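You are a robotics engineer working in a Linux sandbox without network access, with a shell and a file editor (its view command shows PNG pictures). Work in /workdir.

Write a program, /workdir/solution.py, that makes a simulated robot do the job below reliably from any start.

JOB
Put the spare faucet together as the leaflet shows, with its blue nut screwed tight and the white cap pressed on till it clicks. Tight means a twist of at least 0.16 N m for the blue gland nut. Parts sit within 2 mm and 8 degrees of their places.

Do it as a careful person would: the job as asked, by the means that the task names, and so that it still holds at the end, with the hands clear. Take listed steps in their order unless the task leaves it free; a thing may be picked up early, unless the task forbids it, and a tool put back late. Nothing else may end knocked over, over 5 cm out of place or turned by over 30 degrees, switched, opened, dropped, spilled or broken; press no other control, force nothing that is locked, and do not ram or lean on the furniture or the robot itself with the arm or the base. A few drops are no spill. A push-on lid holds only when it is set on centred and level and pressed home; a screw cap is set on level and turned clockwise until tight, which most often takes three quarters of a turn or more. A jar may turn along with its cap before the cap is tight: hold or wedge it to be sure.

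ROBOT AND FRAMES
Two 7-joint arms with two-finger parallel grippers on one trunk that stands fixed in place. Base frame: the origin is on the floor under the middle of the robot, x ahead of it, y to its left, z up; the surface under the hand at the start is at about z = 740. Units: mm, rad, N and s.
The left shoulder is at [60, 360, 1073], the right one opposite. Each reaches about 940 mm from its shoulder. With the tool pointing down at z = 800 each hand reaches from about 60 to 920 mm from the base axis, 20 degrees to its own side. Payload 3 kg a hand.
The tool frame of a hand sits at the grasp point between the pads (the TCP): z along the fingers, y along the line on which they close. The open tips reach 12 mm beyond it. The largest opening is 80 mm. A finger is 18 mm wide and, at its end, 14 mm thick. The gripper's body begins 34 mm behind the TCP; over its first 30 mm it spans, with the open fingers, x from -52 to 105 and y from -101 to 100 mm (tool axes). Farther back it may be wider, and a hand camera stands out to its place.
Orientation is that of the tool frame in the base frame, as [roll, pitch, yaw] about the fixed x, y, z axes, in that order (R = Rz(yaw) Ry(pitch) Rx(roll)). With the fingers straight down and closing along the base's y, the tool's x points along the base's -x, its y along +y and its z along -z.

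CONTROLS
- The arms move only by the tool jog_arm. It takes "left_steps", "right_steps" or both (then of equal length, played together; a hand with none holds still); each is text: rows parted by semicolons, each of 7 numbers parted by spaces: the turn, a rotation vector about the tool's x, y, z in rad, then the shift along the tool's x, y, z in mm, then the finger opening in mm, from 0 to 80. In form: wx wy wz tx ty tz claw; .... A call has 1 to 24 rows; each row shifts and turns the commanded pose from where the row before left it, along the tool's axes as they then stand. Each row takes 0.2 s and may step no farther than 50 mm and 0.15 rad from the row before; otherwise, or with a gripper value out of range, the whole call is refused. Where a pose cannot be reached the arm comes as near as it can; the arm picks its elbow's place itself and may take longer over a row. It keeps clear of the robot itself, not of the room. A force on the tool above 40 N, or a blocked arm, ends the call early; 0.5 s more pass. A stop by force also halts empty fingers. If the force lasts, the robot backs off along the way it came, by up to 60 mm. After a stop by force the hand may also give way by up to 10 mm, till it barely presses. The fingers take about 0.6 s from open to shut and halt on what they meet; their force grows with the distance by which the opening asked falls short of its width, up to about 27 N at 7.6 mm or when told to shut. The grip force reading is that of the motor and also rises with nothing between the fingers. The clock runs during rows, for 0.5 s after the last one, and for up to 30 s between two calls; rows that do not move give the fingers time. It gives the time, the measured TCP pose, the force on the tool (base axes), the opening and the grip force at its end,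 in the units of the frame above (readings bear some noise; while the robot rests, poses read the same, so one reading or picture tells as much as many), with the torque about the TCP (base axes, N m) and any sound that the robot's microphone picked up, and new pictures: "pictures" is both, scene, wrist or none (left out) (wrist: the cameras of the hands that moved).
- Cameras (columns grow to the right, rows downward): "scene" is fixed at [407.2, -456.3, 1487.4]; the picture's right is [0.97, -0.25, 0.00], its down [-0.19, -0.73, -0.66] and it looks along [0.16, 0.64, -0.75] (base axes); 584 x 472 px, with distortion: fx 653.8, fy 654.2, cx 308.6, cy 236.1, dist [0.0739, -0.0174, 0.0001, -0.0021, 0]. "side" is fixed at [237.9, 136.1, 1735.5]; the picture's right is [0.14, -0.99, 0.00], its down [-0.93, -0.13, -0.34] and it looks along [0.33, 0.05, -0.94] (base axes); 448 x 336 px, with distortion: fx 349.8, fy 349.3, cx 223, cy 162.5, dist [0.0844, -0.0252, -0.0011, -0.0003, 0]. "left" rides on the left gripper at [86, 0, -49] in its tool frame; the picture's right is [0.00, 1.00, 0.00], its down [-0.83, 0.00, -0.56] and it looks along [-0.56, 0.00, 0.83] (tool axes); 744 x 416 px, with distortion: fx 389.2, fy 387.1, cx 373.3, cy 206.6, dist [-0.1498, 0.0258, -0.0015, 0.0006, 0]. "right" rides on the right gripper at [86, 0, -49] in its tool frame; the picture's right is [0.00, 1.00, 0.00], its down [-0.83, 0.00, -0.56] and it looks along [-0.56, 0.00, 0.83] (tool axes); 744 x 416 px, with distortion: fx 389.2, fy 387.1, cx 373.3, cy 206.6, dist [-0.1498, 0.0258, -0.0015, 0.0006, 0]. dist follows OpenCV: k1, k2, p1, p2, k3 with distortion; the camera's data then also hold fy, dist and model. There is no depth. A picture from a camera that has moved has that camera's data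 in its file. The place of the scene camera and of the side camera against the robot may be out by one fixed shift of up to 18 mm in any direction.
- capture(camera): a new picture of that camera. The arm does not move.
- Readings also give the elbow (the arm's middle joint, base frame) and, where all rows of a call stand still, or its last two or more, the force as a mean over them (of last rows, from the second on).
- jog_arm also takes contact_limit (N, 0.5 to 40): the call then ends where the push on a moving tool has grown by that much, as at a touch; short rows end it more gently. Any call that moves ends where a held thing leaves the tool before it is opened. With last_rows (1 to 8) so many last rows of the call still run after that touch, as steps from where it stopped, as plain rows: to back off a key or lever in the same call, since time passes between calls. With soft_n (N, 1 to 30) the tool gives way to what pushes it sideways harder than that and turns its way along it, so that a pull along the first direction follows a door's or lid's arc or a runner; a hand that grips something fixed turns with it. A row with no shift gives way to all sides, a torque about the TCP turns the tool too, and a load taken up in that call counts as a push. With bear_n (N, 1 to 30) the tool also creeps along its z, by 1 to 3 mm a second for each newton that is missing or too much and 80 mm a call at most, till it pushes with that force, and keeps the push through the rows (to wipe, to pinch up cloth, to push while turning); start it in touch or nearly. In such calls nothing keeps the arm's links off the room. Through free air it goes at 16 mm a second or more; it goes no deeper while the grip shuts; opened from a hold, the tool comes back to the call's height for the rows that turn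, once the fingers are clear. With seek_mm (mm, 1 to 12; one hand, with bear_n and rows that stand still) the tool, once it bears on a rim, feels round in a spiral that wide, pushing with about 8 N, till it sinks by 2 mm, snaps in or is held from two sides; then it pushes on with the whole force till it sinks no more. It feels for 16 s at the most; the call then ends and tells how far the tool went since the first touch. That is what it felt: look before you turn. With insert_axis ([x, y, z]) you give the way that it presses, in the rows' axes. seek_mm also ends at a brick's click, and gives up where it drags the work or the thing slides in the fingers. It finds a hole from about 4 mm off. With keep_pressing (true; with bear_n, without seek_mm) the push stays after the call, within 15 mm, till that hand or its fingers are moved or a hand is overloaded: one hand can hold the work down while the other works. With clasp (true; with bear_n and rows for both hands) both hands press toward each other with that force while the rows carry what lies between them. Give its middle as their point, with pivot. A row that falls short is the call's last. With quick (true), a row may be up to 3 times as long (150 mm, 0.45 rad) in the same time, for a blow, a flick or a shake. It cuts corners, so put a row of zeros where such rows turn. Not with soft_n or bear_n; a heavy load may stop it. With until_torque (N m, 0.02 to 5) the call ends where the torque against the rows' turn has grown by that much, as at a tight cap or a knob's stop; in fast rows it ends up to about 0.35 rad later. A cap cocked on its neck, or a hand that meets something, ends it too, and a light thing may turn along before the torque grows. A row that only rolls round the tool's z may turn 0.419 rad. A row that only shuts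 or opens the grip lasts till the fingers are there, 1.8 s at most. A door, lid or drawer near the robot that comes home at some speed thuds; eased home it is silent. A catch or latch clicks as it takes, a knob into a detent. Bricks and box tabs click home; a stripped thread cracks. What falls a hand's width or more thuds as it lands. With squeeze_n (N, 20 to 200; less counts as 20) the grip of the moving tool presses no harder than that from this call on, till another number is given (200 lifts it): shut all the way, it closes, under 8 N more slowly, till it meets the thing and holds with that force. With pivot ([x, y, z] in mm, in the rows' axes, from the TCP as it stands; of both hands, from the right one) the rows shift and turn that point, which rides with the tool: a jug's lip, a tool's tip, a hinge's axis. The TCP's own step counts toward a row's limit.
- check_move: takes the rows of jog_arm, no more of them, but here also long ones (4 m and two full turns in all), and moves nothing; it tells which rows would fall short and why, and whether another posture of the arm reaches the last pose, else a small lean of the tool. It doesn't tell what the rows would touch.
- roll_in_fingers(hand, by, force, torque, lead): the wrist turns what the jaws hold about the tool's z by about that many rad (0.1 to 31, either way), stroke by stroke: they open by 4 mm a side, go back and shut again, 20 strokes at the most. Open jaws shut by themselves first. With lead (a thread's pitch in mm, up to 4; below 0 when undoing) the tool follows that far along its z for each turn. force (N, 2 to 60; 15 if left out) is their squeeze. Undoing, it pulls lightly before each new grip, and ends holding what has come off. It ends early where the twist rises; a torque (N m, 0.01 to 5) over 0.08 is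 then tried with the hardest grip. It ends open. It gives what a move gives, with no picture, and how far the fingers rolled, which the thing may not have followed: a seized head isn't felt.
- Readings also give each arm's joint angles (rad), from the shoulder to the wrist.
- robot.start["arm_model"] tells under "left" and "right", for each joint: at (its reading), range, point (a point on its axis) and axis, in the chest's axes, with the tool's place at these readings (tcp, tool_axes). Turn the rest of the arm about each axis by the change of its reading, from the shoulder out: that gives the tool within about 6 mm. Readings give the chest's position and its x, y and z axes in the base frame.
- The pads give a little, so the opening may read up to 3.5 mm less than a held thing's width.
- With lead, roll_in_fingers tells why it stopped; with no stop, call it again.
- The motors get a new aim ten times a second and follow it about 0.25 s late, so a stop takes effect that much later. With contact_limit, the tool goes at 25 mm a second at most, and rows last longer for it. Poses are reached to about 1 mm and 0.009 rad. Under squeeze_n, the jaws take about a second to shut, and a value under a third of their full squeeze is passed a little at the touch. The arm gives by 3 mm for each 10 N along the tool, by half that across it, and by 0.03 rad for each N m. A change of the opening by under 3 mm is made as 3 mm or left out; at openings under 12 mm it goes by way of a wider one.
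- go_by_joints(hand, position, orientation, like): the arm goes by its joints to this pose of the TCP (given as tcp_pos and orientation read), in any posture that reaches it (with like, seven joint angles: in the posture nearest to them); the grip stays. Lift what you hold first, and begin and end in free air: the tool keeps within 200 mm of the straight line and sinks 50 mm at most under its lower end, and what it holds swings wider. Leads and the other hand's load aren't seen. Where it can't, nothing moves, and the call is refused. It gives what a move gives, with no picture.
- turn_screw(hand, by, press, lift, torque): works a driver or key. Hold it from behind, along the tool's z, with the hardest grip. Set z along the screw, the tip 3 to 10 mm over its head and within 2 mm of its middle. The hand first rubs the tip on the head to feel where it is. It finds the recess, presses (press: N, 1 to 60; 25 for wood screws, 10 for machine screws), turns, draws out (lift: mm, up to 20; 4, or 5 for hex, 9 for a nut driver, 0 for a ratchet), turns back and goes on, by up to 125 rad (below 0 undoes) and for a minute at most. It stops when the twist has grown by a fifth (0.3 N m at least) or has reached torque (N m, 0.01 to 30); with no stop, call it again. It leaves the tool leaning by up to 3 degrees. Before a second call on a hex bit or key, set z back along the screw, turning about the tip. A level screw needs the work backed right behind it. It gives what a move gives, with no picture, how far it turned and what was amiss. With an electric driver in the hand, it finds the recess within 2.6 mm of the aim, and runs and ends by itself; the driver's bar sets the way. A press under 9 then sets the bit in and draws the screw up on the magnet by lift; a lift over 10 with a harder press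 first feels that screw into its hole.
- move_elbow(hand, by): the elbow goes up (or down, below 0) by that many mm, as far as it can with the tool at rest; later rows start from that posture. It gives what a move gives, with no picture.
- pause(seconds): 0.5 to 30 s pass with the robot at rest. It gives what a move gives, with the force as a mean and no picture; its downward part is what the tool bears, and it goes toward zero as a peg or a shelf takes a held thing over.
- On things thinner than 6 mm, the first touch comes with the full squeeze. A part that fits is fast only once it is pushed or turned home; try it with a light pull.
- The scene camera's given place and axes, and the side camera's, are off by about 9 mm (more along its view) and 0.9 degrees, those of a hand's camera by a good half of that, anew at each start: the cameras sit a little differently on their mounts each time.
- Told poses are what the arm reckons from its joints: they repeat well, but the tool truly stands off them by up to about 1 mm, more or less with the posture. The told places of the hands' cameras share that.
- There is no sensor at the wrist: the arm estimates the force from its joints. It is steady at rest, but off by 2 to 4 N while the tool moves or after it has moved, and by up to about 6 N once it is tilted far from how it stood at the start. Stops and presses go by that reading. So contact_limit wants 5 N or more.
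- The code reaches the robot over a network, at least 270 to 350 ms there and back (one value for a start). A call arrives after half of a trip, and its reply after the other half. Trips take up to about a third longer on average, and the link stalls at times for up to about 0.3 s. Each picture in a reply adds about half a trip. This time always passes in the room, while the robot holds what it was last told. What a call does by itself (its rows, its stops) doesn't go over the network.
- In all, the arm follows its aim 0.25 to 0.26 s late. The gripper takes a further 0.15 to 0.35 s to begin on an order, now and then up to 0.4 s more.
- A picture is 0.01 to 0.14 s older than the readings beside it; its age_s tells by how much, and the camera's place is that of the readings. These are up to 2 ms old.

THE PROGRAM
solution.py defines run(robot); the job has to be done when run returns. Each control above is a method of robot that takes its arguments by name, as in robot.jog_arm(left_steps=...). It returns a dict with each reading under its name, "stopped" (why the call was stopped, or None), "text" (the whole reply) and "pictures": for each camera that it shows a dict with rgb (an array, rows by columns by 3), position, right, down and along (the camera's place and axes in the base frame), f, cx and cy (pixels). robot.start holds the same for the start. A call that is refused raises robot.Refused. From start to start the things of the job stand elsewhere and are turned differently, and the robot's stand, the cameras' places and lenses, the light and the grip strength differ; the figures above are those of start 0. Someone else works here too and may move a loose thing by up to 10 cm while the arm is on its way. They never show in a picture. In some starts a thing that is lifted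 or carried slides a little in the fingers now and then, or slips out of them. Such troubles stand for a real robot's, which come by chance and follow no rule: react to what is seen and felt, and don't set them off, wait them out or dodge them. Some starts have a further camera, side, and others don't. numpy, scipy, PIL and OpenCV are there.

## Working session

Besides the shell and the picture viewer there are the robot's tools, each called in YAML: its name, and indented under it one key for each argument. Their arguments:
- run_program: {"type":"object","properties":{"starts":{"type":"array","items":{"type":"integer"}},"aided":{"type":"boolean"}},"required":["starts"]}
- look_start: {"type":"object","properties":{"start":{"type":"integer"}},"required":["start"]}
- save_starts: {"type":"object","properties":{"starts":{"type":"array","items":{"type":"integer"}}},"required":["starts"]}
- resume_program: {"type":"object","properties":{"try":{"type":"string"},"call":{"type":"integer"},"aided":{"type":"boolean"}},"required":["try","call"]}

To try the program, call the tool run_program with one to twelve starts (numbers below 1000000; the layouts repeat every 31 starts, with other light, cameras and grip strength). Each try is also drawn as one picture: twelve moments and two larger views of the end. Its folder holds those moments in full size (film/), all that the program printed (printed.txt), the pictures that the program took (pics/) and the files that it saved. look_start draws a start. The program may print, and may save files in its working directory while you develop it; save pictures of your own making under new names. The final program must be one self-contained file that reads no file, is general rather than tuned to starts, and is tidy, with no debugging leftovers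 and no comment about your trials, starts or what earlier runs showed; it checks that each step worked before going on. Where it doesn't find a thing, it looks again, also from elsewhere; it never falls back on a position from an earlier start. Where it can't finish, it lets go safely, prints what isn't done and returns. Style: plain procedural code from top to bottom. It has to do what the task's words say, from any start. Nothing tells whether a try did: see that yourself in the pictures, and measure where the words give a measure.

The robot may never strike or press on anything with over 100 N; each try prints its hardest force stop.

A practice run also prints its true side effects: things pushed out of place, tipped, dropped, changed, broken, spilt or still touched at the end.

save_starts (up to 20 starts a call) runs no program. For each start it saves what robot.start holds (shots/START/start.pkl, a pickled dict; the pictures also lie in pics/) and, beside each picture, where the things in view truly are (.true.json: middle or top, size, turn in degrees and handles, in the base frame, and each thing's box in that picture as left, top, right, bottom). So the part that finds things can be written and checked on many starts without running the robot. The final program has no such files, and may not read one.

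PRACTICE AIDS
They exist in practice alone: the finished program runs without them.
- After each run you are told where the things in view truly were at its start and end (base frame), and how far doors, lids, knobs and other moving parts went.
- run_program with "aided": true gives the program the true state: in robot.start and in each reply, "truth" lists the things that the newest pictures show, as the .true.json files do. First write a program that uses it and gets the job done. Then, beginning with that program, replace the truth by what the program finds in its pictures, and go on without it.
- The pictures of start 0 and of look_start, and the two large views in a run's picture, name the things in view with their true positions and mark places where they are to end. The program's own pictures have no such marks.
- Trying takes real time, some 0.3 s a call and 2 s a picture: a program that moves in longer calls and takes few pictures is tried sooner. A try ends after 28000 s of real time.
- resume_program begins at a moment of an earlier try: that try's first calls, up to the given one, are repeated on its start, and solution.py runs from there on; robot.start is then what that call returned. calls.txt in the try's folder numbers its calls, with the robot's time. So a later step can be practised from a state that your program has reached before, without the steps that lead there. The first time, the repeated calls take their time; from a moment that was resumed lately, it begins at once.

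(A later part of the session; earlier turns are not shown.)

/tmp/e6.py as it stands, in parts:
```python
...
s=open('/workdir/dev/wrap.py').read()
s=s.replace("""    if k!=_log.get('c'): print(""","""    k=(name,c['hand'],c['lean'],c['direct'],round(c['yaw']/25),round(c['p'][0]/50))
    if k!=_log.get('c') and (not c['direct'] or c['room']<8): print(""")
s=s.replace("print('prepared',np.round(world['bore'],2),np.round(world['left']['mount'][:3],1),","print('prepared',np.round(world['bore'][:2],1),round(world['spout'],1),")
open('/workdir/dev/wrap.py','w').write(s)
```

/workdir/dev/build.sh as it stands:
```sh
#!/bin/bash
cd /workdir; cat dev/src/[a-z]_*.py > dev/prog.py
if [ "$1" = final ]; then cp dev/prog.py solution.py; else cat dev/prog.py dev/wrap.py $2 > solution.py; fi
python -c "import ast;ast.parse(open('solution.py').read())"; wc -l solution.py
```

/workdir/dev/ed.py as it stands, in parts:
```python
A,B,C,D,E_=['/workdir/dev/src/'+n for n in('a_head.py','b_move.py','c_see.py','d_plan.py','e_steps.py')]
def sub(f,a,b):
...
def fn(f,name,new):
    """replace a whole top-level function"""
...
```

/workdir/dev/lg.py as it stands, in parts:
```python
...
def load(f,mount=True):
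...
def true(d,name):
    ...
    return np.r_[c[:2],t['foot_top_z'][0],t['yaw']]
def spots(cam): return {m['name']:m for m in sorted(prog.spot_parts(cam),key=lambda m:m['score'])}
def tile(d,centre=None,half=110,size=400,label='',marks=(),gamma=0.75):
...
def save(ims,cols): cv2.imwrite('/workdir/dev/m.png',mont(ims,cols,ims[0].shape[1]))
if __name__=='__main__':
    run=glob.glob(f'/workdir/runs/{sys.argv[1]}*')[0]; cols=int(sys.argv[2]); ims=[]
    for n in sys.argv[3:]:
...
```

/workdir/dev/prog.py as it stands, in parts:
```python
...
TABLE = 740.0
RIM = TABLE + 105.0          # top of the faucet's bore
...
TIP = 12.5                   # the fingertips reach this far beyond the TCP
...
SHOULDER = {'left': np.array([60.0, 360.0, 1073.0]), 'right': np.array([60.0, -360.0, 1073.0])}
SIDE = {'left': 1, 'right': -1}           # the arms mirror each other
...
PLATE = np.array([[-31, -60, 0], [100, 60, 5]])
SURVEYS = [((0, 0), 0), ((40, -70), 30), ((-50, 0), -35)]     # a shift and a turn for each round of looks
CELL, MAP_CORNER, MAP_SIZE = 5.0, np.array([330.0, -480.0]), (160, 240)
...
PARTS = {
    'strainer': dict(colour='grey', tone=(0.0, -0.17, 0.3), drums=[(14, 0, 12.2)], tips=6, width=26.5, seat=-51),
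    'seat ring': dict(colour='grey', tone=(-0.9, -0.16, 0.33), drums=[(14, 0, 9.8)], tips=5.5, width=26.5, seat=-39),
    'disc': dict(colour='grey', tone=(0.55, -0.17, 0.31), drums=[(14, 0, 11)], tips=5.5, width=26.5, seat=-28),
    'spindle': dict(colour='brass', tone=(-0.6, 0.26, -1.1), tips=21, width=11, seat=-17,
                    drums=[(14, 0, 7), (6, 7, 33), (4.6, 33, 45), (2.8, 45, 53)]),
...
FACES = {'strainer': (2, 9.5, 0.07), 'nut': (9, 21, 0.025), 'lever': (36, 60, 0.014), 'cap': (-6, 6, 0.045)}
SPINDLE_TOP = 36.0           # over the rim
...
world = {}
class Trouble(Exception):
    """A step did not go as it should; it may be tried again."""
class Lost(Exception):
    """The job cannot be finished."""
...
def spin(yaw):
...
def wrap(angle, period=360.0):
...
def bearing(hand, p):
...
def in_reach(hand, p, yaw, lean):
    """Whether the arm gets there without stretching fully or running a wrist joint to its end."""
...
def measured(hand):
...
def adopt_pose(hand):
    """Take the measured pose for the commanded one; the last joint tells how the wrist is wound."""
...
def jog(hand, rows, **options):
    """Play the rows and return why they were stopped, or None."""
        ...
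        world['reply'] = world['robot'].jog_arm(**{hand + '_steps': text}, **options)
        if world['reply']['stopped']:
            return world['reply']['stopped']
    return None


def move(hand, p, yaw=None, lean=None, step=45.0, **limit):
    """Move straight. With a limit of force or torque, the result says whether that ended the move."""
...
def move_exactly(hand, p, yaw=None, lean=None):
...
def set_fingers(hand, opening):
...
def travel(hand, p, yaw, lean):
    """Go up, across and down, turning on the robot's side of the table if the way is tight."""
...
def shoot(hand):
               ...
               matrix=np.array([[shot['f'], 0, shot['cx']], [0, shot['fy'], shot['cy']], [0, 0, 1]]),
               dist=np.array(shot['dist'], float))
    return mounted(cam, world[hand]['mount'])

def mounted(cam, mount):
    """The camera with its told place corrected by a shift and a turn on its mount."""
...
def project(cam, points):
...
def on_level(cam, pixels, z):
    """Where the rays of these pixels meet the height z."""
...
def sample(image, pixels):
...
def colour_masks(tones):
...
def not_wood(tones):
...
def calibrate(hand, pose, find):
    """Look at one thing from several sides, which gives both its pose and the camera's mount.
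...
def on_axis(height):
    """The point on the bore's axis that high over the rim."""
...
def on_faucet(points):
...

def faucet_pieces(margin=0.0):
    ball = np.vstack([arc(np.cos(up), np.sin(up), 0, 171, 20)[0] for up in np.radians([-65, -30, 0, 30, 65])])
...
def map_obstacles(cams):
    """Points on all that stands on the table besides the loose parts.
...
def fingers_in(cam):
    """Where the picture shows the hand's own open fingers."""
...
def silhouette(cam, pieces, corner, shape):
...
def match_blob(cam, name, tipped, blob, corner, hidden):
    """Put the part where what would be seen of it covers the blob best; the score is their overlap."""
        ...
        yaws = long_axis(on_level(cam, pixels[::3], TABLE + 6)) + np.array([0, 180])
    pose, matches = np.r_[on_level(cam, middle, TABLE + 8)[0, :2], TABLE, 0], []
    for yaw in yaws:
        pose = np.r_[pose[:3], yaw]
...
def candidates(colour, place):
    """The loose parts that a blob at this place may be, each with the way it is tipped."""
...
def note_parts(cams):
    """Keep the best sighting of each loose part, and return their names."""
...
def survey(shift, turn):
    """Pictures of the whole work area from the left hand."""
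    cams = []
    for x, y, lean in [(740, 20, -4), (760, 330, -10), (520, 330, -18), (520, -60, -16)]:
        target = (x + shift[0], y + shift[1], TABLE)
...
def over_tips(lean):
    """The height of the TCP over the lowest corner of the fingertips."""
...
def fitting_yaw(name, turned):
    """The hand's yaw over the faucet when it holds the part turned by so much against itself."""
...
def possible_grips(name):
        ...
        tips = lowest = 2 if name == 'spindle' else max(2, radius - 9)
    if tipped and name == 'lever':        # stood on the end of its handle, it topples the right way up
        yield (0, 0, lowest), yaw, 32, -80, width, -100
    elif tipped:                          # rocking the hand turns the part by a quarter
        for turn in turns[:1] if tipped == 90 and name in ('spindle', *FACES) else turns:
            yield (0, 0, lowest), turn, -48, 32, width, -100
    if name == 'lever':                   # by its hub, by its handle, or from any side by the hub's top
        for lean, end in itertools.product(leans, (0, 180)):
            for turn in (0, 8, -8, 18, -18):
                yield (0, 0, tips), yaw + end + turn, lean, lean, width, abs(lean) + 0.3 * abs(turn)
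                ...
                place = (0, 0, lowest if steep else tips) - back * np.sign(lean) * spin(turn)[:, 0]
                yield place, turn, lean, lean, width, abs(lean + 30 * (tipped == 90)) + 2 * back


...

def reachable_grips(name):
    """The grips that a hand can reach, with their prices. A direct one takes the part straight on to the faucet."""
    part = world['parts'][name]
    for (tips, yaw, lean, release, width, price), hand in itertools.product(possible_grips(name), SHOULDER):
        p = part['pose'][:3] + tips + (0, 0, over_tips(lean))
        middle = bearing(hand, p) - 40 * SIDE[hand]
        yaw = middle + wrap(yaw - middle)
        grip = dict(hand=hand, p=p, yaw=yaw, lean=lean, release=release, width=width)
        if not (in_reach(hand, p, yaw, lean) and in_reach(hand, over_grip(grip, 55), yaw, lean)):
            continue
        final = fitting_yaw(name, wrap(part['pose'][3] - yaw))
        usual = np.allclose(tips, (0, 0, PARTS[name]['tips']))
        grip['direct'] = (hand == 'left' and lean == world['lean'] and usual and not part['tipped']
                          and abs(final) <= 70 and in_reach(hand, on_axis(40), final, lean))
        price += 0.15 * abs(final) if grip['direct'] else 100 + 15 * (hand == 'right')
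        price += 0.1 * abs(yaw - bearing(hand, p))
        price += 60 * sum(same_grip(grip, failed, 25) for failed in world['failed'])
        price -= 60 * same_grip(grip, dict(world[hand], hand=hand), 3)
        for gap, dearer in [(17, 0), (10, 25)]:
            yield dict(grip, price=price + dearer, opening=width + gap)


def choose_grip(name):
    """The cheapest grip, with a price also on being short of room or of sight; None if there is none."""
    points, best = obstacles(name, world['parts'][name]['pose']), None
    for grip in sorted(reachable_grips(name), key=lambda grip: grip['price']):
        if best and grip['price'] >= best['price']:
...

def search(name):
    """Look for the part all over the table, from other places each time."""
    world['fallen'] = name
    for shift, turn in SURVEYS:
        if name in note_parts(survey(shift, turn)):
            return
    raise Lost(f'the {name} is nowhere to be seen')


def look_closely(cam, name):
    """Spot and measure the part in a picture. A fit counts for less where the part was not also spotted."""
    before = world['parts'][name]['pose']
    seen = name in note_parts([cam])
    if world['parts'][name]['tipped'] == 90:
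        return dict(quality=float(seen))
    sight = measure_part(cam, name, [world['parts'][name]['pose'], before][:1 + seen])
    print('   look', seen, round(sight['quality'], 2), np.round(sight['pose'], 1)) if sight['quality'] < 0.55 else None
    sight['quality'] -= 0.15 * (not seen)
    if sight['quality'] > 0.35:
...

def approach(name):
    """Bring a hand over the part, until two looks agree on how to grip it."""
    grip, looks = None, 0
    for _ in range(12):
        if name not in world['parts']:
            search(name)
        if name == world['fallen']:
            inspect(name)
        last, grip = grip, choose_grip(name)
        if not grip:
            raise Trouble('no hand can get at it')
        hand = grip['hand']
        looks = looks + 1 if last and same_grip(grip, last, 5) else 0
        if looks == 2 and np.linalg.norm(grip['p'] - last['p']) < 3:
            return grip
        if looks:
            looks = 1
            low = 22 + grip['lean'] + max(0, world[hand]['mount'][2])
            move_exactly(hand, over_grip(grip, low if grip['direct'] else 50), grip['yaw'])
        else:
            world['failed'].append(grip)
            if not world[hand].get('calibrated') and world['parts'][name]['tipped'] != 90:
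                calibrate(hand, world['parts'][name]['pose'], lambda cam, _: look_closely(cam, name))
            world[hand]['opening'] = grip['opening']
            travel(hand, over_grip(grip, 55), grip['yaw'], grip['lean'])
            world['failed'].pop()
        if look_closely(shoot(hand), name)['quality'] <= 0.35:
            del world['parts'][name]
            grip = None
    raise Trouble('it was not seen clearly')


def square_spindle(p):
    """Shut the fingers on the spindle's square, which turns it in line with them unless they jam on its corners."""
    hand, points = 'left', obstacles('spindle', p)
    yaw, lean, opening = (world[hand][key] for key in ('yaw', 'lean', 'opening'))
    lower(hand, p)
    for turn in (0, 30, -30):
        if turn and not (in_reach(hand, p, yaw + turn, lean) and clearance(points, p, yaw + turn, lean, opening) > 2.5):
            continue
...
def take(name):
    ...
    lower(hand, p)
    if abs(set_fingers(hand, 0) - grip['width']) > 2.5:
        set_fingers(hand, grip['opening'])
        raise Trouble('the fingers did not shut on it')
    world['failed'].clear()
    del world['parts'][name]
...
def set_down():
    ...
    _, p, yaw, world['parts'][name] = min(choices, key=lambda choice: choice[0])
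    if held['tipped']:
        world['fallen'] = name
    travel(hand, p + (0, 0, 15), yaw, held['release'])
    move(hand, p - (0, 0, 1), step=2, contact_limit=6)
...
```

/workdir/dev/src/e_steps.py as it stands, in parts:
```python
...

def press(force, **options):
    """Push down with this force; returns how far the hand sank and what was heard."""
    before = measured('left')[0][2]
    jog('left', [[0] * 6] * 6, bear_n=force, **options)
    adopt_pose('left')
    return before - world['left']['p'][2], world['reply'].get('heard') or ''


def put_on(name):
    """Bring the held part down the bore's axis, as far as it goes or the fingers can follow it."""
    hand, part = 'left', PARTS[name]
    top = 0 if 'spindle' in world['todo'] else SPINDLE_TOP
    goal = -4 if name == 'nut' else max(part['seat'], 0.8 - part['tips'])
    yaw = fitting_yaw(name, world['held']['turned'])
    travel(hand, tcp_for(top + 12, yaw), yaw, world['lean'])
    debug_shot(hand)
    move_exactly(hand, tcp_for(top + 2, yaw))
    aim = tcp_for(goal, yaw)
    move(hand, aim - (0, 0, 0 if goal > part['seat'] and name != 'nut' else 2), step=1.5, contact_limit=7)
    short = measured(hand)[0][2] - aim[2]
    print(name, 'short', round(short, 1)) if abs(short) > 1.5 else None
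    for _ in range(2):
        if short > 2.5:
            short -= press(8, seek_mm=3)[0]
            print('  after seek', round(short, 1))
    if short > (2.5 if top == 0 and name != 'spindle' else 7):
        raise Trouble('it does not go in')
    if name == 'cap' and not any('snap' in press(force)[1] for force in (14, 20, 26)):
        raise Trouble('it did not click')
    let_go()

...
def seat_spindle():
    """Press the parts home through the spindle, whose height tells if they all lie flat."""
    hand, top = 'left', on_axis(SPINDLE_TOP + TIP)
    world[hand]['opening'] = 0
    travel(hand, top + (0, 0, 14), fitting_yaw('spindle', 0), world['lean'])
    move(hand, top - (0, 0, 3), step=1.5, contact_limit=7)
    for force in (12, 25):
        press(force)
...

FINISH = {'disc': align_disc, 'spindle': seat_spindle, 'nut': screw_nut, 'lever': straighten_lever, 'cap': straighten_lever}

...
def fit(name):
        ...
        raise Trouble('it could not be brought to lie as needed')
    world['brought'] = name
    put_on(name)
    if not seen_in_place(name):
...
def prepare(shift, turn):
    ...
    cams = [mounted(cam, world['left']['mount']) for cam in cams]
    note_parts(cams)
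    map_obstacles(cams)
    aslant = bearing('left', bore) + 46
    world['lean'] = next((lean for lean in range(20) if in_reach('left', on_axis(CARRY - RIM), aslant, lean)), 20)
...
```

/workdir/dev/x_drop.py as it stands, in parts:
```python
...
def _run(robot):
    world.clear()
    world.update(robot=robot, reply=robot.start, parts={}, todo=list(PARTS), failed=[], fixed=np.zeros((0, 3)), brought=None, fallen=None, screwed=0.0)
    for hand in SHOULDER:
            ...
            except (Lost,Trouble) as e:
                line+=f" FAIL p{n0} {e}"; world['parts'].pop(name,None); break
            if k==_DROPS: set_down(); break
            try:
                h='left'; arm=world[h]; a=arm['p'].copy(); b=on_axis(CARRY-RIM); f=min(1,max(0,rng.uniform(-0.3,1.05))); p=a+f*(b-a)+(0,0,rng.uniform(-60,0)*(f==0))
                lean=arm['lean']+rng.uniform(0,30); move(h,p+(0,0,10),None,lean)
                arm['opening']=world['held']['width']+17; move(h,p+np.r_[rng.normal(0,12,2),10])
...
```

View /workdir/dev/m.png

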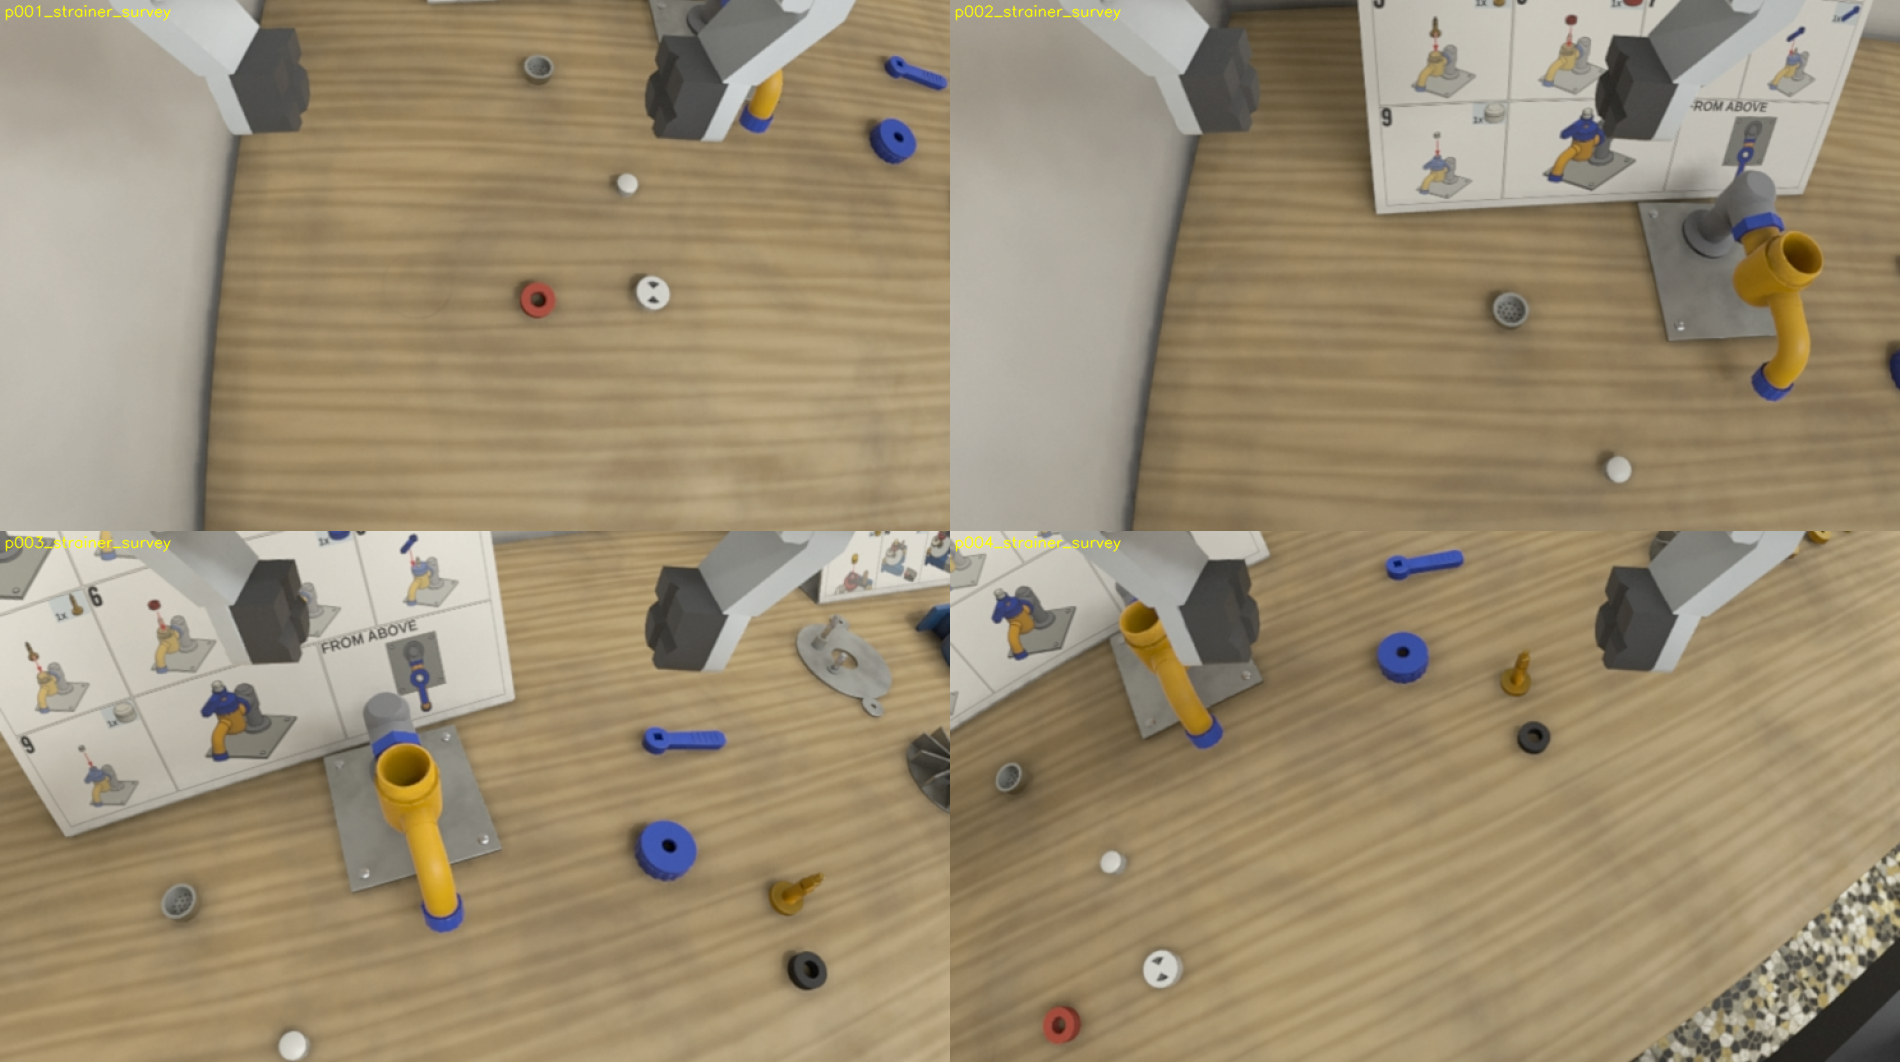

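```bash
cd /workdir; cat > /tmp/t.py <<'EOF'
import sys; sys.path.insert(0,'dev')
from lg import *
fs=sorted(glob.glob('runs/043_start259/p28[0-9]*')); print([os.path.basename(f) for f in fs])
W=pickle.load(open('runs/043_start259/world.pkl','rb')); world.update(W)
d=load(fs[4]); print(true(d,'cap'), world['parts'].get('cap'))
world['failed']=[]
print(spots(d['cam']).get('cap'))
if 'cap' not in world['parts']: world['parts']['cap']=dict(pose=np.r_[497,-232,740,true(d,'cap')['yaw']],tipped=90)
print(len(list(reachable_grips('cap'))), choose_grip('cap'))
P=world['fixed']; q=P[np.linalg.norm(P[:,:2]-(497,-232),axis=1)<70]; print(len(q), q.min(0) if len(q) else '', q.max(0) if len(q) else '')
im=np.zeros((160,240,3),np.uint8); im[world['bare']]=(60,120,160)
ij=((P[:,:2]-MAP_CORNER)/CELL).round().astype(int); ok=(ij>=0).all(1)&(ij<MAP_SIZE).all(1)
for (i,j),z in sorted(zip(map(tuple,ij[ok]),P[ok,2]),key=lambda a:a[1]): im[i,j]=(255,min(255,z-740),0)
im[int((497-330)/5),int((-232+480)/5)]=(0,0,255)
cv2.imwrite('dev/m.png',cv2.resize(im[::-1,::-1],None,fx=4,fy=4,interpolation=cv2.INTER_NEAREST))
EOF
python /tmp/t.py; tail -8 runs/043_start259/detail.txt
```

```text
['p280_cap__run.pkl', 'p281_cap_survey.pkl', 'p282_cap_survey.pkl', 'p283_cap_survey.pkl', 'p284_cap_survey.pkl', 'p285_cap_inspect.pkl', 'p286_cap_survey.pkl', 'p287_cap_survey.pkl', 'p288_cap_survey.pkl', 'p289_cap_survey.pkl']
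{'name': 'white lever cap', 'centre': [497.0, -232.0, 749.0], 'size': [18.0, 18.0, 12.0], 'yaw': -35.0, 'tilt': 90, 'foot_top_z': [739.0, 759.0]} None
{'name': 'cap', 'score': np.float64(0.8734835355285961), 'pose': array([666.71987381,  44.91867136, 740.        ,  52.        ]), 'tipped': 90}
62 {'hand': 'right', 'p': array([ 497.       , -232.       ,  756.6808636]), 'yaw': np.float64(-35.0), 'lean': -48, 'release': 32, 'width': 17, 'direct': False, 'price': np.float64(20.132563380264582), 'opening': 34, 'room': np.float64(36.453203183076596)}
0  
# lever: | [67, -71, 8] t174 FAIL p240 no hand can get at it
   ~heard thud 2145.2
cap: no hand can get at it
cap: no hand can get at it
cap: no hand can get at it
cap: no hand can get at it
# cap: | [-174, 131, 6] t0 ok(9) | [-223, -303, 9] t90 FAIL p280 no hand can get at it
END 47 elbow (431, 1324.0) q7 3.163 cpu 113 pics 300 todo ['cap', 'strainer', 'seat ring', 'disc', 'spindle', 'packing ring', 'nut', 'lever']
```

View /workdir/dev/m.png

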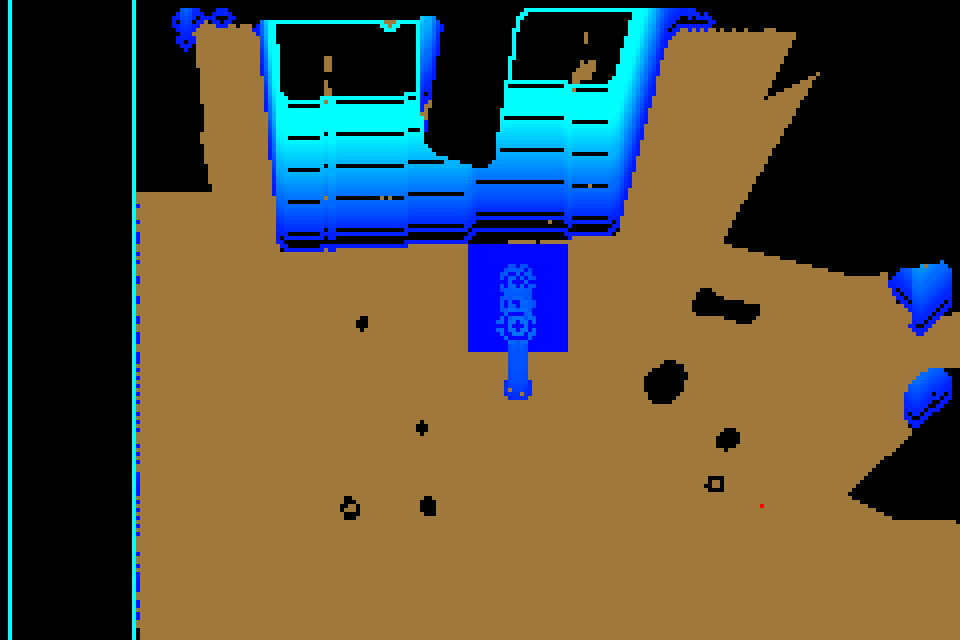

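```bash
cd /workdir; cp -r dev/src /tmp/src_before_rough; cat > /tmp/e.py <<'EOF'
import sys; sys.path.insert(0,'/workdir/dev')
from ed import *
# ---- pictures remember the pose they were taken from
sub(C,"""               dist=np.array(shot['dist'], float))
""","""               dist=np.array(shot['dist'], float), stance=[world[hand][key] for key in ('p', 'yaw', 'lean')])
""")
sub(C,'''def faucet_pieces(margin=0.0):''','''def near_plate(p, margin):
    q = (p[:2] - world['bore'][:2]) @ spin(world['spout'] + 180)[:2, :2]
    return np.all((q > PLATE[0, :2] - margin) & (q < PLATE[1, :2] + margin))


def faucet_pieces(margin=0.0):''')
sub(C,"""    pose, matches = np.r_[on_level(cam, middle, TABLE + 8)[0, :2], TABLE, 0], []
""","""    place = on_level(cam, middle, TABLE + 10)[0]
    pose, matches = np.r_[place[:2], TABLE + PLATE[1, 2] * near_plate(place, 0), 0], []
""")
fn(C,'spot_parts','''
def changes(cam, first):
    """Where the picture differs from an earlier one that was taken from the same pose."""
    pixels = np.indices(cam['tones'].shape[1::-1]).T
    before = sample(first['tones'], project(first, on_level(cam, pixels, TABLE + 5)).reshape(pixels.shape))
    low, high = (extreme(before, np.ones((3, 3))) for extreme in (cv2.erode, cv2.dilate))
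    return (np.maximum(low - cam['tones'], cam['tones'] - high).max(axis=2) > 0.1) & ~fingers_in(cam)


def spot_parts(cam, first=None):
    """The best match for each blob that has wood around it or, failing that, is new against the first picture."""
    found, other = [], not_wood(cam['tones'])
    faucet, plate = (silhouette(cam, pieces, (0, 0), other.shape) for pieces in
                     (faucet_pieces(4), [on_faucet(list(itertools.product(*(PLATE + [[-3], [3]]).T)))]))
    new = changes(cam, first) if first else True
    for colour, mask in colour_masks(cam['tones']).items():
        hidden = faucet | plate if colour == 'grey' and not first else faucet
        mask = ndimage.binary_fill_holes(ndimage.binary_closing(mask & new & ~hidden, iterations=2))
        mask = ndimage.binary_opening(mask & ~hidden)
        labels, _ = ndimage.label(mask)
        for label, box in enumerate(ndimage.find_objects(labels), 1):
            if any(s.start < 4 or s.stop > size - 4 for s, size in zip(box, mask.shape)):
                continue
            box = tuple(slice(max(0, s.start - 40), s.stop + 40) for s in box)
            blob, corner = labels[box] == label, np.array([box[1].start, box[0].start])
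            middle = np.argwhere(blob)[:, ::-1].mean(axis=0) + corner
            place = on_level(cam, middle, TABLE + 8)[0]
            scale = ((place - cam['position']) @ cam['axes'][:, 2]) / cam['matrix'][0, 0]
            area = blob.sum() * scale ** 2
            around = ndimage.binary_dilation(blob, iterations=7) & ~ndimage.binary_dilation(blob, iterations=3)
            wood = around & ~other[box]
            apart = wood.sum() > 0.6 * np.sum(around & ~faucet[box] & ~plate[box])
            if not (150 < area < 3500 and (apart or first) and np.linalg.norm(place - world['bore']) < 480):
                continue
            matches = [match_blob(cam, name, tipped, blob, corner, hidden[box]) for name, tipped in candidates(colour, place)]
            light = cam['tones'][box][..., 0]
            for match in matches if colour == 'grey' and not first else []:
                odd = np.percentile(light[blob], 75) - np.percentile(light[wood], 75) - PARTS[match['name']]['tone'][0]
                match['score'] -= 2 * max(0, abs(odd) - (0.45 if match['tipped'] else 0.25))
            found += sorted(matches, key=lambda match: match['score'])[-1:]
    return found
''')
sub(C,'''    cams = []
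    for x, y, lean in''','''    cams, world['left']['opening'] = [], 80
    for x, y, lean in''')
sub(E_,"""    note_parts(cams)
    map_obstacles(cams)
""","""    world['first'] = cams + [cam for cam in close if cam['stance'][0][2] > RIM + 65]
    note_parts(cams)
    map_obstacles(cams)
""")
fn(D,'search','''
def search(name):
    """Look for the part all over the table, from other places each time.

    Lying on or against something of its colour, it shows only as a change, which gives a rough place.
    """
    world['fallen'] = name
    for shift, turn in SURVEYS:
        if name in note_parts(survey(shift, turn)):
            return
    matches = []
    for first in world['first']:
        travel('left', *first['stance'])
        matches += [match for match in spot_parts(shoot('left'), first) if match['name'] == name and match['score'] > 0.4]
    if not matches:
        raise Lost(f'the {name} is nowhere to be seen')
    world['parts'][name] = dict(max(matches, key=lambda match: match['score']), rough=True)
''')
# ---- grips
sub(D,"""    if tipped and name == 'lever':        # stood on the end of its handle, it topples the right way up
        yield (0, 0, lowest), yaw, 32, -80, width, -100
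    elif tipped:                          # rocking the hand turns the part by a quarter
        for turn in turns[:1] if tipped == 90 and name in ('spindle', *FACES) else turns:
            yield (0, 0, lowest), turn, -48, 32, width, -100
""","""    if tipped and name == 'lever':        # stood on the end of its handle, it topples the right way up
        yield (0, 0, lowest), yaw, 32, -80, width, -100
    elif tipped:                          # rocking the hand turns the part by a quarter
        for turn in turns[:1] if tipped == 90 and name in ('spindle', *FACES) else turns:
            yield (0, 0, lowest), turn, -48, 32, width, -100
    if tipped == 90:                      # gripped askew, it turns itself in line
        turns = [yaw + turn for turn in range(0, 360, 20) if name != 'spindle' or abs(wrap(turn, 180)) <= 20]
""")
sub(D,"""                yield place, turn, lean, lean, width, abs(lean + 30 * (tipped == 90)) + 2 * back
""","""                awkward = abs(lean + 30) + 3 * abs(wrap(turn - yaw, 180)) if tipped == 90 else abs(lean) + 2 * back
                yield place, turn, lean, lean, width, awkward
""")
fn(D,'reachable_grips','''
def reachable_grips(name):
    """The grips that a hand can reach, with their prices. A direct one takes the part straight on to the faucet."""
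    part, grips = world['parts'][name], list(possible_grips(name))
    if part.get('rough'):
        grips = [grip for grip in grips if grip[2] == grip[3]]
    if near_plate(part['pose'], 40) and part['pose'][2] == TABLE:          # shallow grips clear the plate
        grips += [((*tips[:2], PLATE[1, 2] + 2.6), *rest, price + 150) for tips, *rest, price in grips if tips[2] < 7]
    for (tips, yaw, lean, release, width, price), hand in itertools.product(grips, SHOULDER):
        p = part['pose'][:3] + tips + (0, 0, over_tips(lean))
        middle = bearing(hand, p) - 40 * SIDE[hand]
        yaw = middle + wrap(yaw - middle)
        grip = dict(hand=hand, p=p, yaw=yaw, lean=lean, release=release, width=width)
        if not (in_reach(hand, p, yaw, lean) and in_reach(hand, over_grip(grip, 55), yaw, lean)):
            continue
        final = fitting_yaw(name, wrap(part['pose'][3] - yaw))
        usual = np.allclose(tips, (0, 0, PARTS[name]['tips'])) and not (part['tipped'] or part.get('rough'))
        grip['direct'] = (hand == 'left' and lean == world['lean'] and usual and not near_plate(part['pose'], 10)
                          and abs(final) <= 70 and in_reach(hand, on_axis(40), final, lean))
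        price += 0.15 * abs(final) if grip['direct'] else 100 + 15 * (hand == 'right')
        price += 0.1 * abs(yaw - bearing(hand, p))
        price += 60 * sum(same_grip(grip, failed, 25) for failed in world['failed'])
        price -= 60 * same_grip(grip, dict(world[hand], hand=hand), 3)
        for gap, dearer in [(17, 0), (10, 25)]:
            yield dict(grip, price=price + dearer, opening=width + gap)
''')
fn(D,'approach','''
def approach(name):
    """Bring a hand over the part, until two looks agree on how to grip it or its place can be had only roughly."""
    grip, looks, unclear = None, 0, []
    for _ in range(12):
        if name not in world['parts']:
            search(name)
            part = world['parts'][name]
            if any(np.linalg.norm(part['pose'][:2] - place) < 15 for place in unclear):
                part['rough'] = True
        rough = world['parts'][name].get('rough')
        if name == world['fallen'] and not rough:
            inspect(name)
        last, grip = grip, choose_grip(name)
        if not grip:
            raise Trouble('no hand can get at it')
        hand, place = grip['hand'], world['parts'][name]['pose'][:2]
        looks = looks + 1 if last and same_grip(grip, last, 5) else 0
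        if looks == 2 and np.linalg.norm(grip['p'] - last['p']) < 3:
            return grip
        if looks:
            looks = 1
            low = 22 + grip['lean'] + max(0, world[hand]['mount'][2])
            move_exactly(hand, over_grip(grip, low if grip['direct'] else 50), grip['yaw'])
        else:
            world['failed'].append(grip)
            if not (world[hand].get('calibrated') or world['parts'][name]['tipped'] == 90 or rough):
                calibrate(hand, world['parts'][name]['pose'], lambda cam, _: look_closely(cam, name))
            world[hand]['opening'] = grip['opening']
            travel(hand, over_grip(grip, 55), grip['yaw'], grip['lean'])
            world['failed'].pop()
        if rough:
            return grip
        if look_closely(shoot(hand), name)['quality'] <= 0.35:
            del world['parts'][name]
            grip = None
            unclear.append(place)
    raise Trouble('it was not seen clearly')
''')
sub(D,"""    if abs(set_fingers(hand, 0) - grip['width']) > 2.5:
        set_fingers(hand, grip['opening'])
        raise Trouble('the fingers did not shut on it')
""","""    width = set_fingers(hand, 0)
    if not 4 < width < 2 * PARTS[name]['drums'][0][0] + 2:
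        set_fingers(hand, grip['opening'])
        raise Trouble('the fingers did not shut on it')
    unsure = part.get('rough') or abs(width - grip['width']) > 2.5
    if unsure:                            # it has to be set down as it is and looked at again
        grip = dict(grip, width=width, release=grip['lean'], direct=False)
    if unsure or part['tipped'] or near_plate(p, 10):
        world['fallen'] = name
""")
sub(D,"""    if held['tipped']:
        world['fallen'] = name
""","")
# ---- the cap's click
sub(B,"""        if world['reply']['stopped']:
            return""","""        world['heard'] += world['reply'].get('heard') or ''
        if world['reply']['stopped']:
            return""")
fn(E_,'press','''
def press(force, **options):
    """Push down with this force; returns how far the hand sank."""
    before = measured('left')[0][2]
    jog('left', [[0] * 6] * 6, bear_n=force, **options)
    adopt_pose('left')
    return before - world['left']['p'][2]


def press_cap():
    for force in (14, 20, 26):
        if 'snap' not in world['heard']:
            press(force)
    if 'snap' not in world['heard']:
        raise Trouble('it did not click')


def touch_top(height, yaw):
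    """Bring the shut fingertips down on to what ends that high over the rim; returns where the TCP should then be."""
    hand, top = 'left', on_axis(height + TIP)
    world[hand]['opening'] = 0
    travel(hand, top + (0, 0, 14), yaw, world['lean'])
    move(hand, top - (0, 0, 3), step=1.5, contact_limit=7)
    return top
''')
sub(E_,"short -= press(8, seek_mm=3)[0]","short -= press(8, seek_mm=3)")
sub(E_,"""    if name == 'cap' and not any('snap' in press(force)[1] for force in (14, 20, 26)):
        raise Trouble('it did not click')
""","""    if name == 'cap':
        press_cap()
""")
sub(E_,"""    hand, top = 'left', on_axis(SPINDLE_TOP + TIP)
    world[hand]['opening'] = 0
    travel(hand, top + (0, 0, 14), fitting_yaw('spindle', 0), world['lean'])
    move(hand, top - (0, 0, 3), step=1.5, contact_limit=7)
""","""    hand, top = 'left', touch_top(SPINDLE_TOP, fitting_yaw('spindle', 0))
""")
sub(E_,"""FINISH = {""",'''def finish_cap():
    """A cap that came out of the fingers on the lever has still to be pressed home."""
    if 'snap' not in world['heard']:
        touch_top(PARTS['cap']['seat'] + PARTS['cap']['drums'][-1][2], 0)
        press_cap()
    straighten_lever()


FINISH = {''')
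sub(E_,"'cap': straighten_lever}","'cap': finish_cap}")
sub(E_,"""    world['brought'] = name
""","""    world.update(brought=name, heard='')
""")
sub(E_,"brought=None, fallen=None, screwed=0.0)","brought=None, fallen=None, screwed=0.0, heard='')")
EOF
python /tmp/e.py; sed -i "s/screwed=0.0)/screwed=0.0, heard='')/" dev/x_drop.py; dev/build.sh
cat > dev/t_chg.py <<'EOF'
import sys; sys.path.insert(0,'dev')
from lg import *
run=glob.glob(f'runs/{sys.argv[1]}*')[0]; ims=[]
W=pickle.load(open(run+'/world.pkl','rb'))
for a in sys.argv[2:]:
    i,j=map(int,a.split(':'))
    first=load(glob.glob(f'{run}/p{i:03d}*')[0])['cam']; d=load(glob.glob(f'{run}/p{j:03d}*')[0]); first=mounted(first,d['arm']['mount'])
    name=d['name']; ms=[m for m in spot_parts(d['cam'],first)]; t=true(d,name)
    print(a,'true',t and (t['centre'],t['tilt']),[(m['name'],round(m['score'],2),np.round(m['pose']).tolist(),m['tipped']) for m in ms])
    c=changes(d['cam'],first); d['rgb']=d['rgb'].copy(); d['rgb'][c]=d['rgb'][c]//2+np.array([127,0,127],np.uint8); ims.append(tile(d,size=900,label=a))
save(ims,2)
EOF
python dev/t_chg.py 043_start258 1:39 3:41; cp dev/m.png /tmp/m1.png; python dev/t_chg.py 043_start259 2:19 3:61;  python -c "
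import cv2,numpy as np; cv2.imwrite('/workdir/dev/m.png',np.vstack([cv2.imread('/tmp/m1.png'),cv2.imread('/workdir/dev/m.png')]))"
```

```text
1439 solution.py
1:39 true ([582.0, 98.0, 746.0], 0) [('seat ring', np.float64(0.89), [583.0, 96.0, 740.0, 0.0], 0), ('seat ring', np.float64(0.34), [698.0, 202.0, 745.0, 0.0], 0)]
3:41 true ([582.0, 98.0, 746.0], 0) [('strainer', np.float64(0.97), [581.0, 99.0, 740.0, 0.0], 0), ('strainer', np.float64(0.24), [909.0, -181.0, 740.0, 0.0], 0)]
2:19 true ([797.0, 251.0, 746.0], 180) [('strainer', np.float64(0.65), [801.0, 253.0, 740.0, 0.0], 0), ('strainer', np.float64(0.25), [949.0, 451.0, 740.0, 0.0], 0)]
3:61 true ([827.0, 53.0, 757.0], 60) [('strainer', np.float64(0.23), [733.0, 30.0, 745.0, 0.0], 0), ('seat ring', np.float64(0.54), [915.0, 195.0, 740.0, 128.0], 90), ('seat ring', np.float64(0.69), [965.0, 299.0, 740.0, 144.0], 90), ('nut', np.float64(0.79), [646.0, -113.0, 740.0, 0.0], 0), ('spindle', np.float64(0.39), [577.0, -182.0, 740.0, 0.0], 0)]
```

View /workdir/dev/m.png

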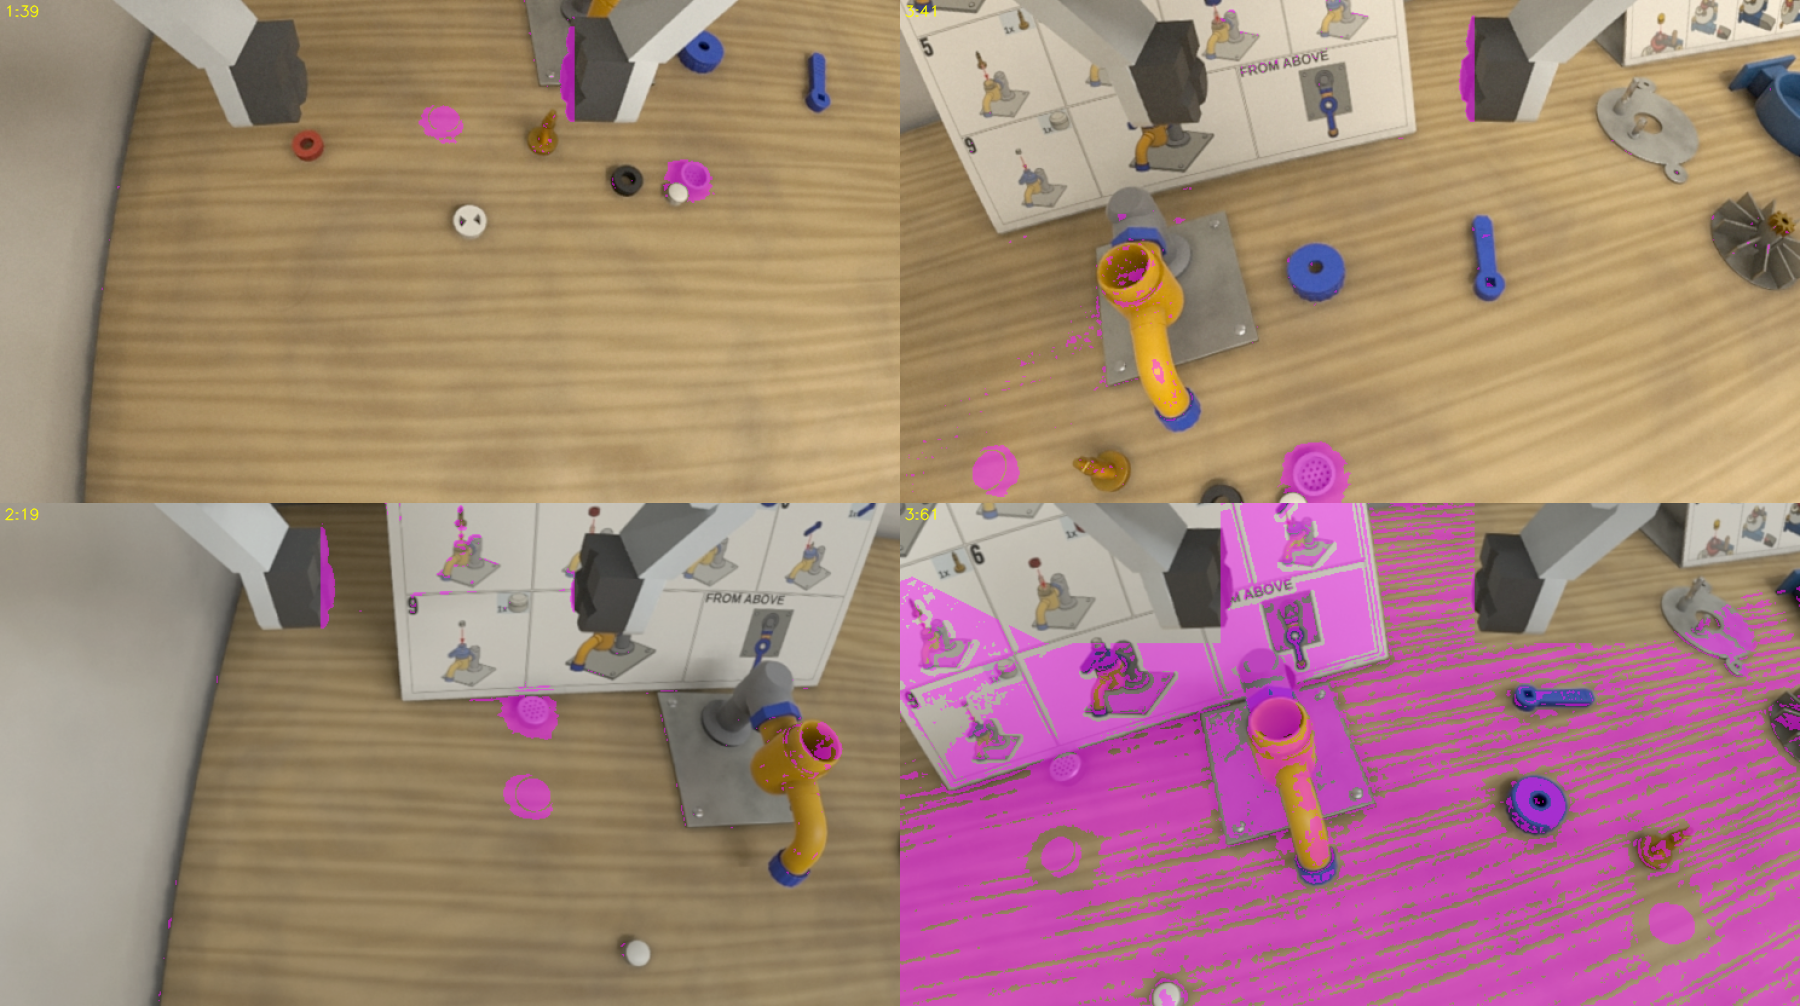

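```bash
cd /workdir; cat > /tmp/e.py <<'EOF'
import sys; sys.path.insert(0,'/workdir/dev')
from ed import *
sub(C,"""    low, high = (extreme(before""","""    before += np.median(cam['tones'] - before, axis=(0, 1))
    low, high = (extreme(before""")
sub(C,"""            matches = [match_blob(cam, name, tipped, blob, corner, hidden[box]) for name, tipped in candidates(colour, place)]
""","""            matches = [match_blob(cam, name, tipped, blob, corner, hidden[box]) for name, tipped in candidates(colour, place)
                       if name == world['fallen'] or not first]
""")
sub(D,"""        matches += [match for match in spot_parts(shoot('left'), first) if match['name'] == name and match['score'] > 0.4]
""","""        matches += spot_parts(shoot('left'), first)
    others = [part['pose'][:2] for part in world['parts'].values()]
    matches = [match for match in matches if match['score'] > 0.45 and all(cdist([match['pose'][:2]], others or [(0, 0)])[0] > 15)]
""")
EOF
python /tmp/e.py; dev/build.sh; python dev/t_chg.py 043_start258 1:39 3:41; python dev/t_chg.py 043_start259 2:19 3:61 2:60 1:59 4:62; (cat dev/x_drop.py; echo "_NAMES=list(PARTS); _DROPS=3") > /tmp/x.py
```

```text
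1443 solution.py
1:39 true ([582.0, 98.0, 746.0], 0) [('strainer', np.float64(0.9), [581.0, 99.0, 740.0, 0.0], 0), ('strainer', np.float64(0.31), [694.0, 204.0, 745.0, 0.0], 0)]
3:41 true ([582.0, 98.0, 746.0], 0) [('strainer', np.float64(0.98), [581.0, 99.0, 740.0, 0.0], 0), ('strainer', np.float64(0.24), [909.0, -181.0, 740.0, 0.0], 0)]
2:19 true ([797.0, 251.0, 746.0], 180) [('strainer', np.float64(0.82), [798.0, 253.0, 740.0, 0.0], 0), ('strainer', np.float64(0.25), [949.0, 451.0, 740.0, 0.0], 0)]
3:61 true ([827.0, 53.0, 757.0], 60) [('seat ring', np.float64(0.54), [803.0, 253.0, 740.0, 52.0], 90), ('seat ring', np.float64(0.48), [991.0, 417.0, 740.0, 0.0], 0), ('seat ring', np.float64(0.38), [960.0, 296.0, 740.0, 0.0], 0), ('seat ring', np.float64(0.29), [976.0, 78.0, 740.0, 8.0], 90), ('seat ring', np.float64(0.56), [949.0, 32.0, 740.0, 176.0], 90), ('seat ring', np.float64(0.48), [995.0, -4.0, 740.0, 0.0], 0), ('seat ring', np.float64(0.73), [1060.0, -21.0, 740.0, 40.0], 90)]
2:60 true ([827.0, 53.0, 757.0], 60) [('seat ring', np.float64(0.77), [801.0, 252.0, 740.0, 0.0], 0), ('seat ring', np.float64(0.59), [828.0, 62.0, 740.0, 124.0], 90), ('seat ring', np.float64(0.37), [951.0, 448.0, 740.0, 88.0], 90)]
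1:59 true ([827.0, 53.0, 757.0], 60) [('seat ring', np.float64(0.43), [690.0, 438.0, 740.0, 92.0], 90)]
4:62 true ([827.0, 53.0, 757.0], 60) [('seat ring', np.float64(0.78), [804.0, 258.0, 740.0, 0.0], 0), ('seat ring', np.float64(0.48), [719.0, -38.0, 740.0, 68.0], 90)]
```

```bash
cd /workdir; python - <<'EOF'
s=open('dev/x_drop.py').read()
s=s.replace("""line+=f" FAIL p{n0} {e}"; world['parts'].pop(name,None); break""","""line+=f" FAIL p{n0} {e}"; world['parts'].pop(name,None); t=_truth(name)
                if 'held' in world: let_go()
                if t and t['centre'][2]<790 and t['centre'][2]>700: world['parts'][name]=dict(pose=np.r_[t['centre'][:2],TABLE,t['yaw']],tipped=0)
                if t and t['centre'][2]>=790: _say(line); return
                break""")
s=s.replace("""p=a+f*(b-a)+(0,0,rng.uniform(-60,0)*(f==0))""","""p=a+f*(b-a)+(0,0,rng.uniform(-60,0)*(f==0))
                if _NEAR: p=b+np.r_[rng.uniform(-70,50),rng.choice([-1,1])*rng.uniform(32,80),-10]""")
open('dev/x_drop.py','w').write(s)
EOF
(cat dev/x_drop.py; echo "_NAMES=list(PARTS); _DROPS=2; _NEAR=True") > /tmp/x.py; dev/build.sh dev /tmp/x.py
```

```text
1488 solution.py
```

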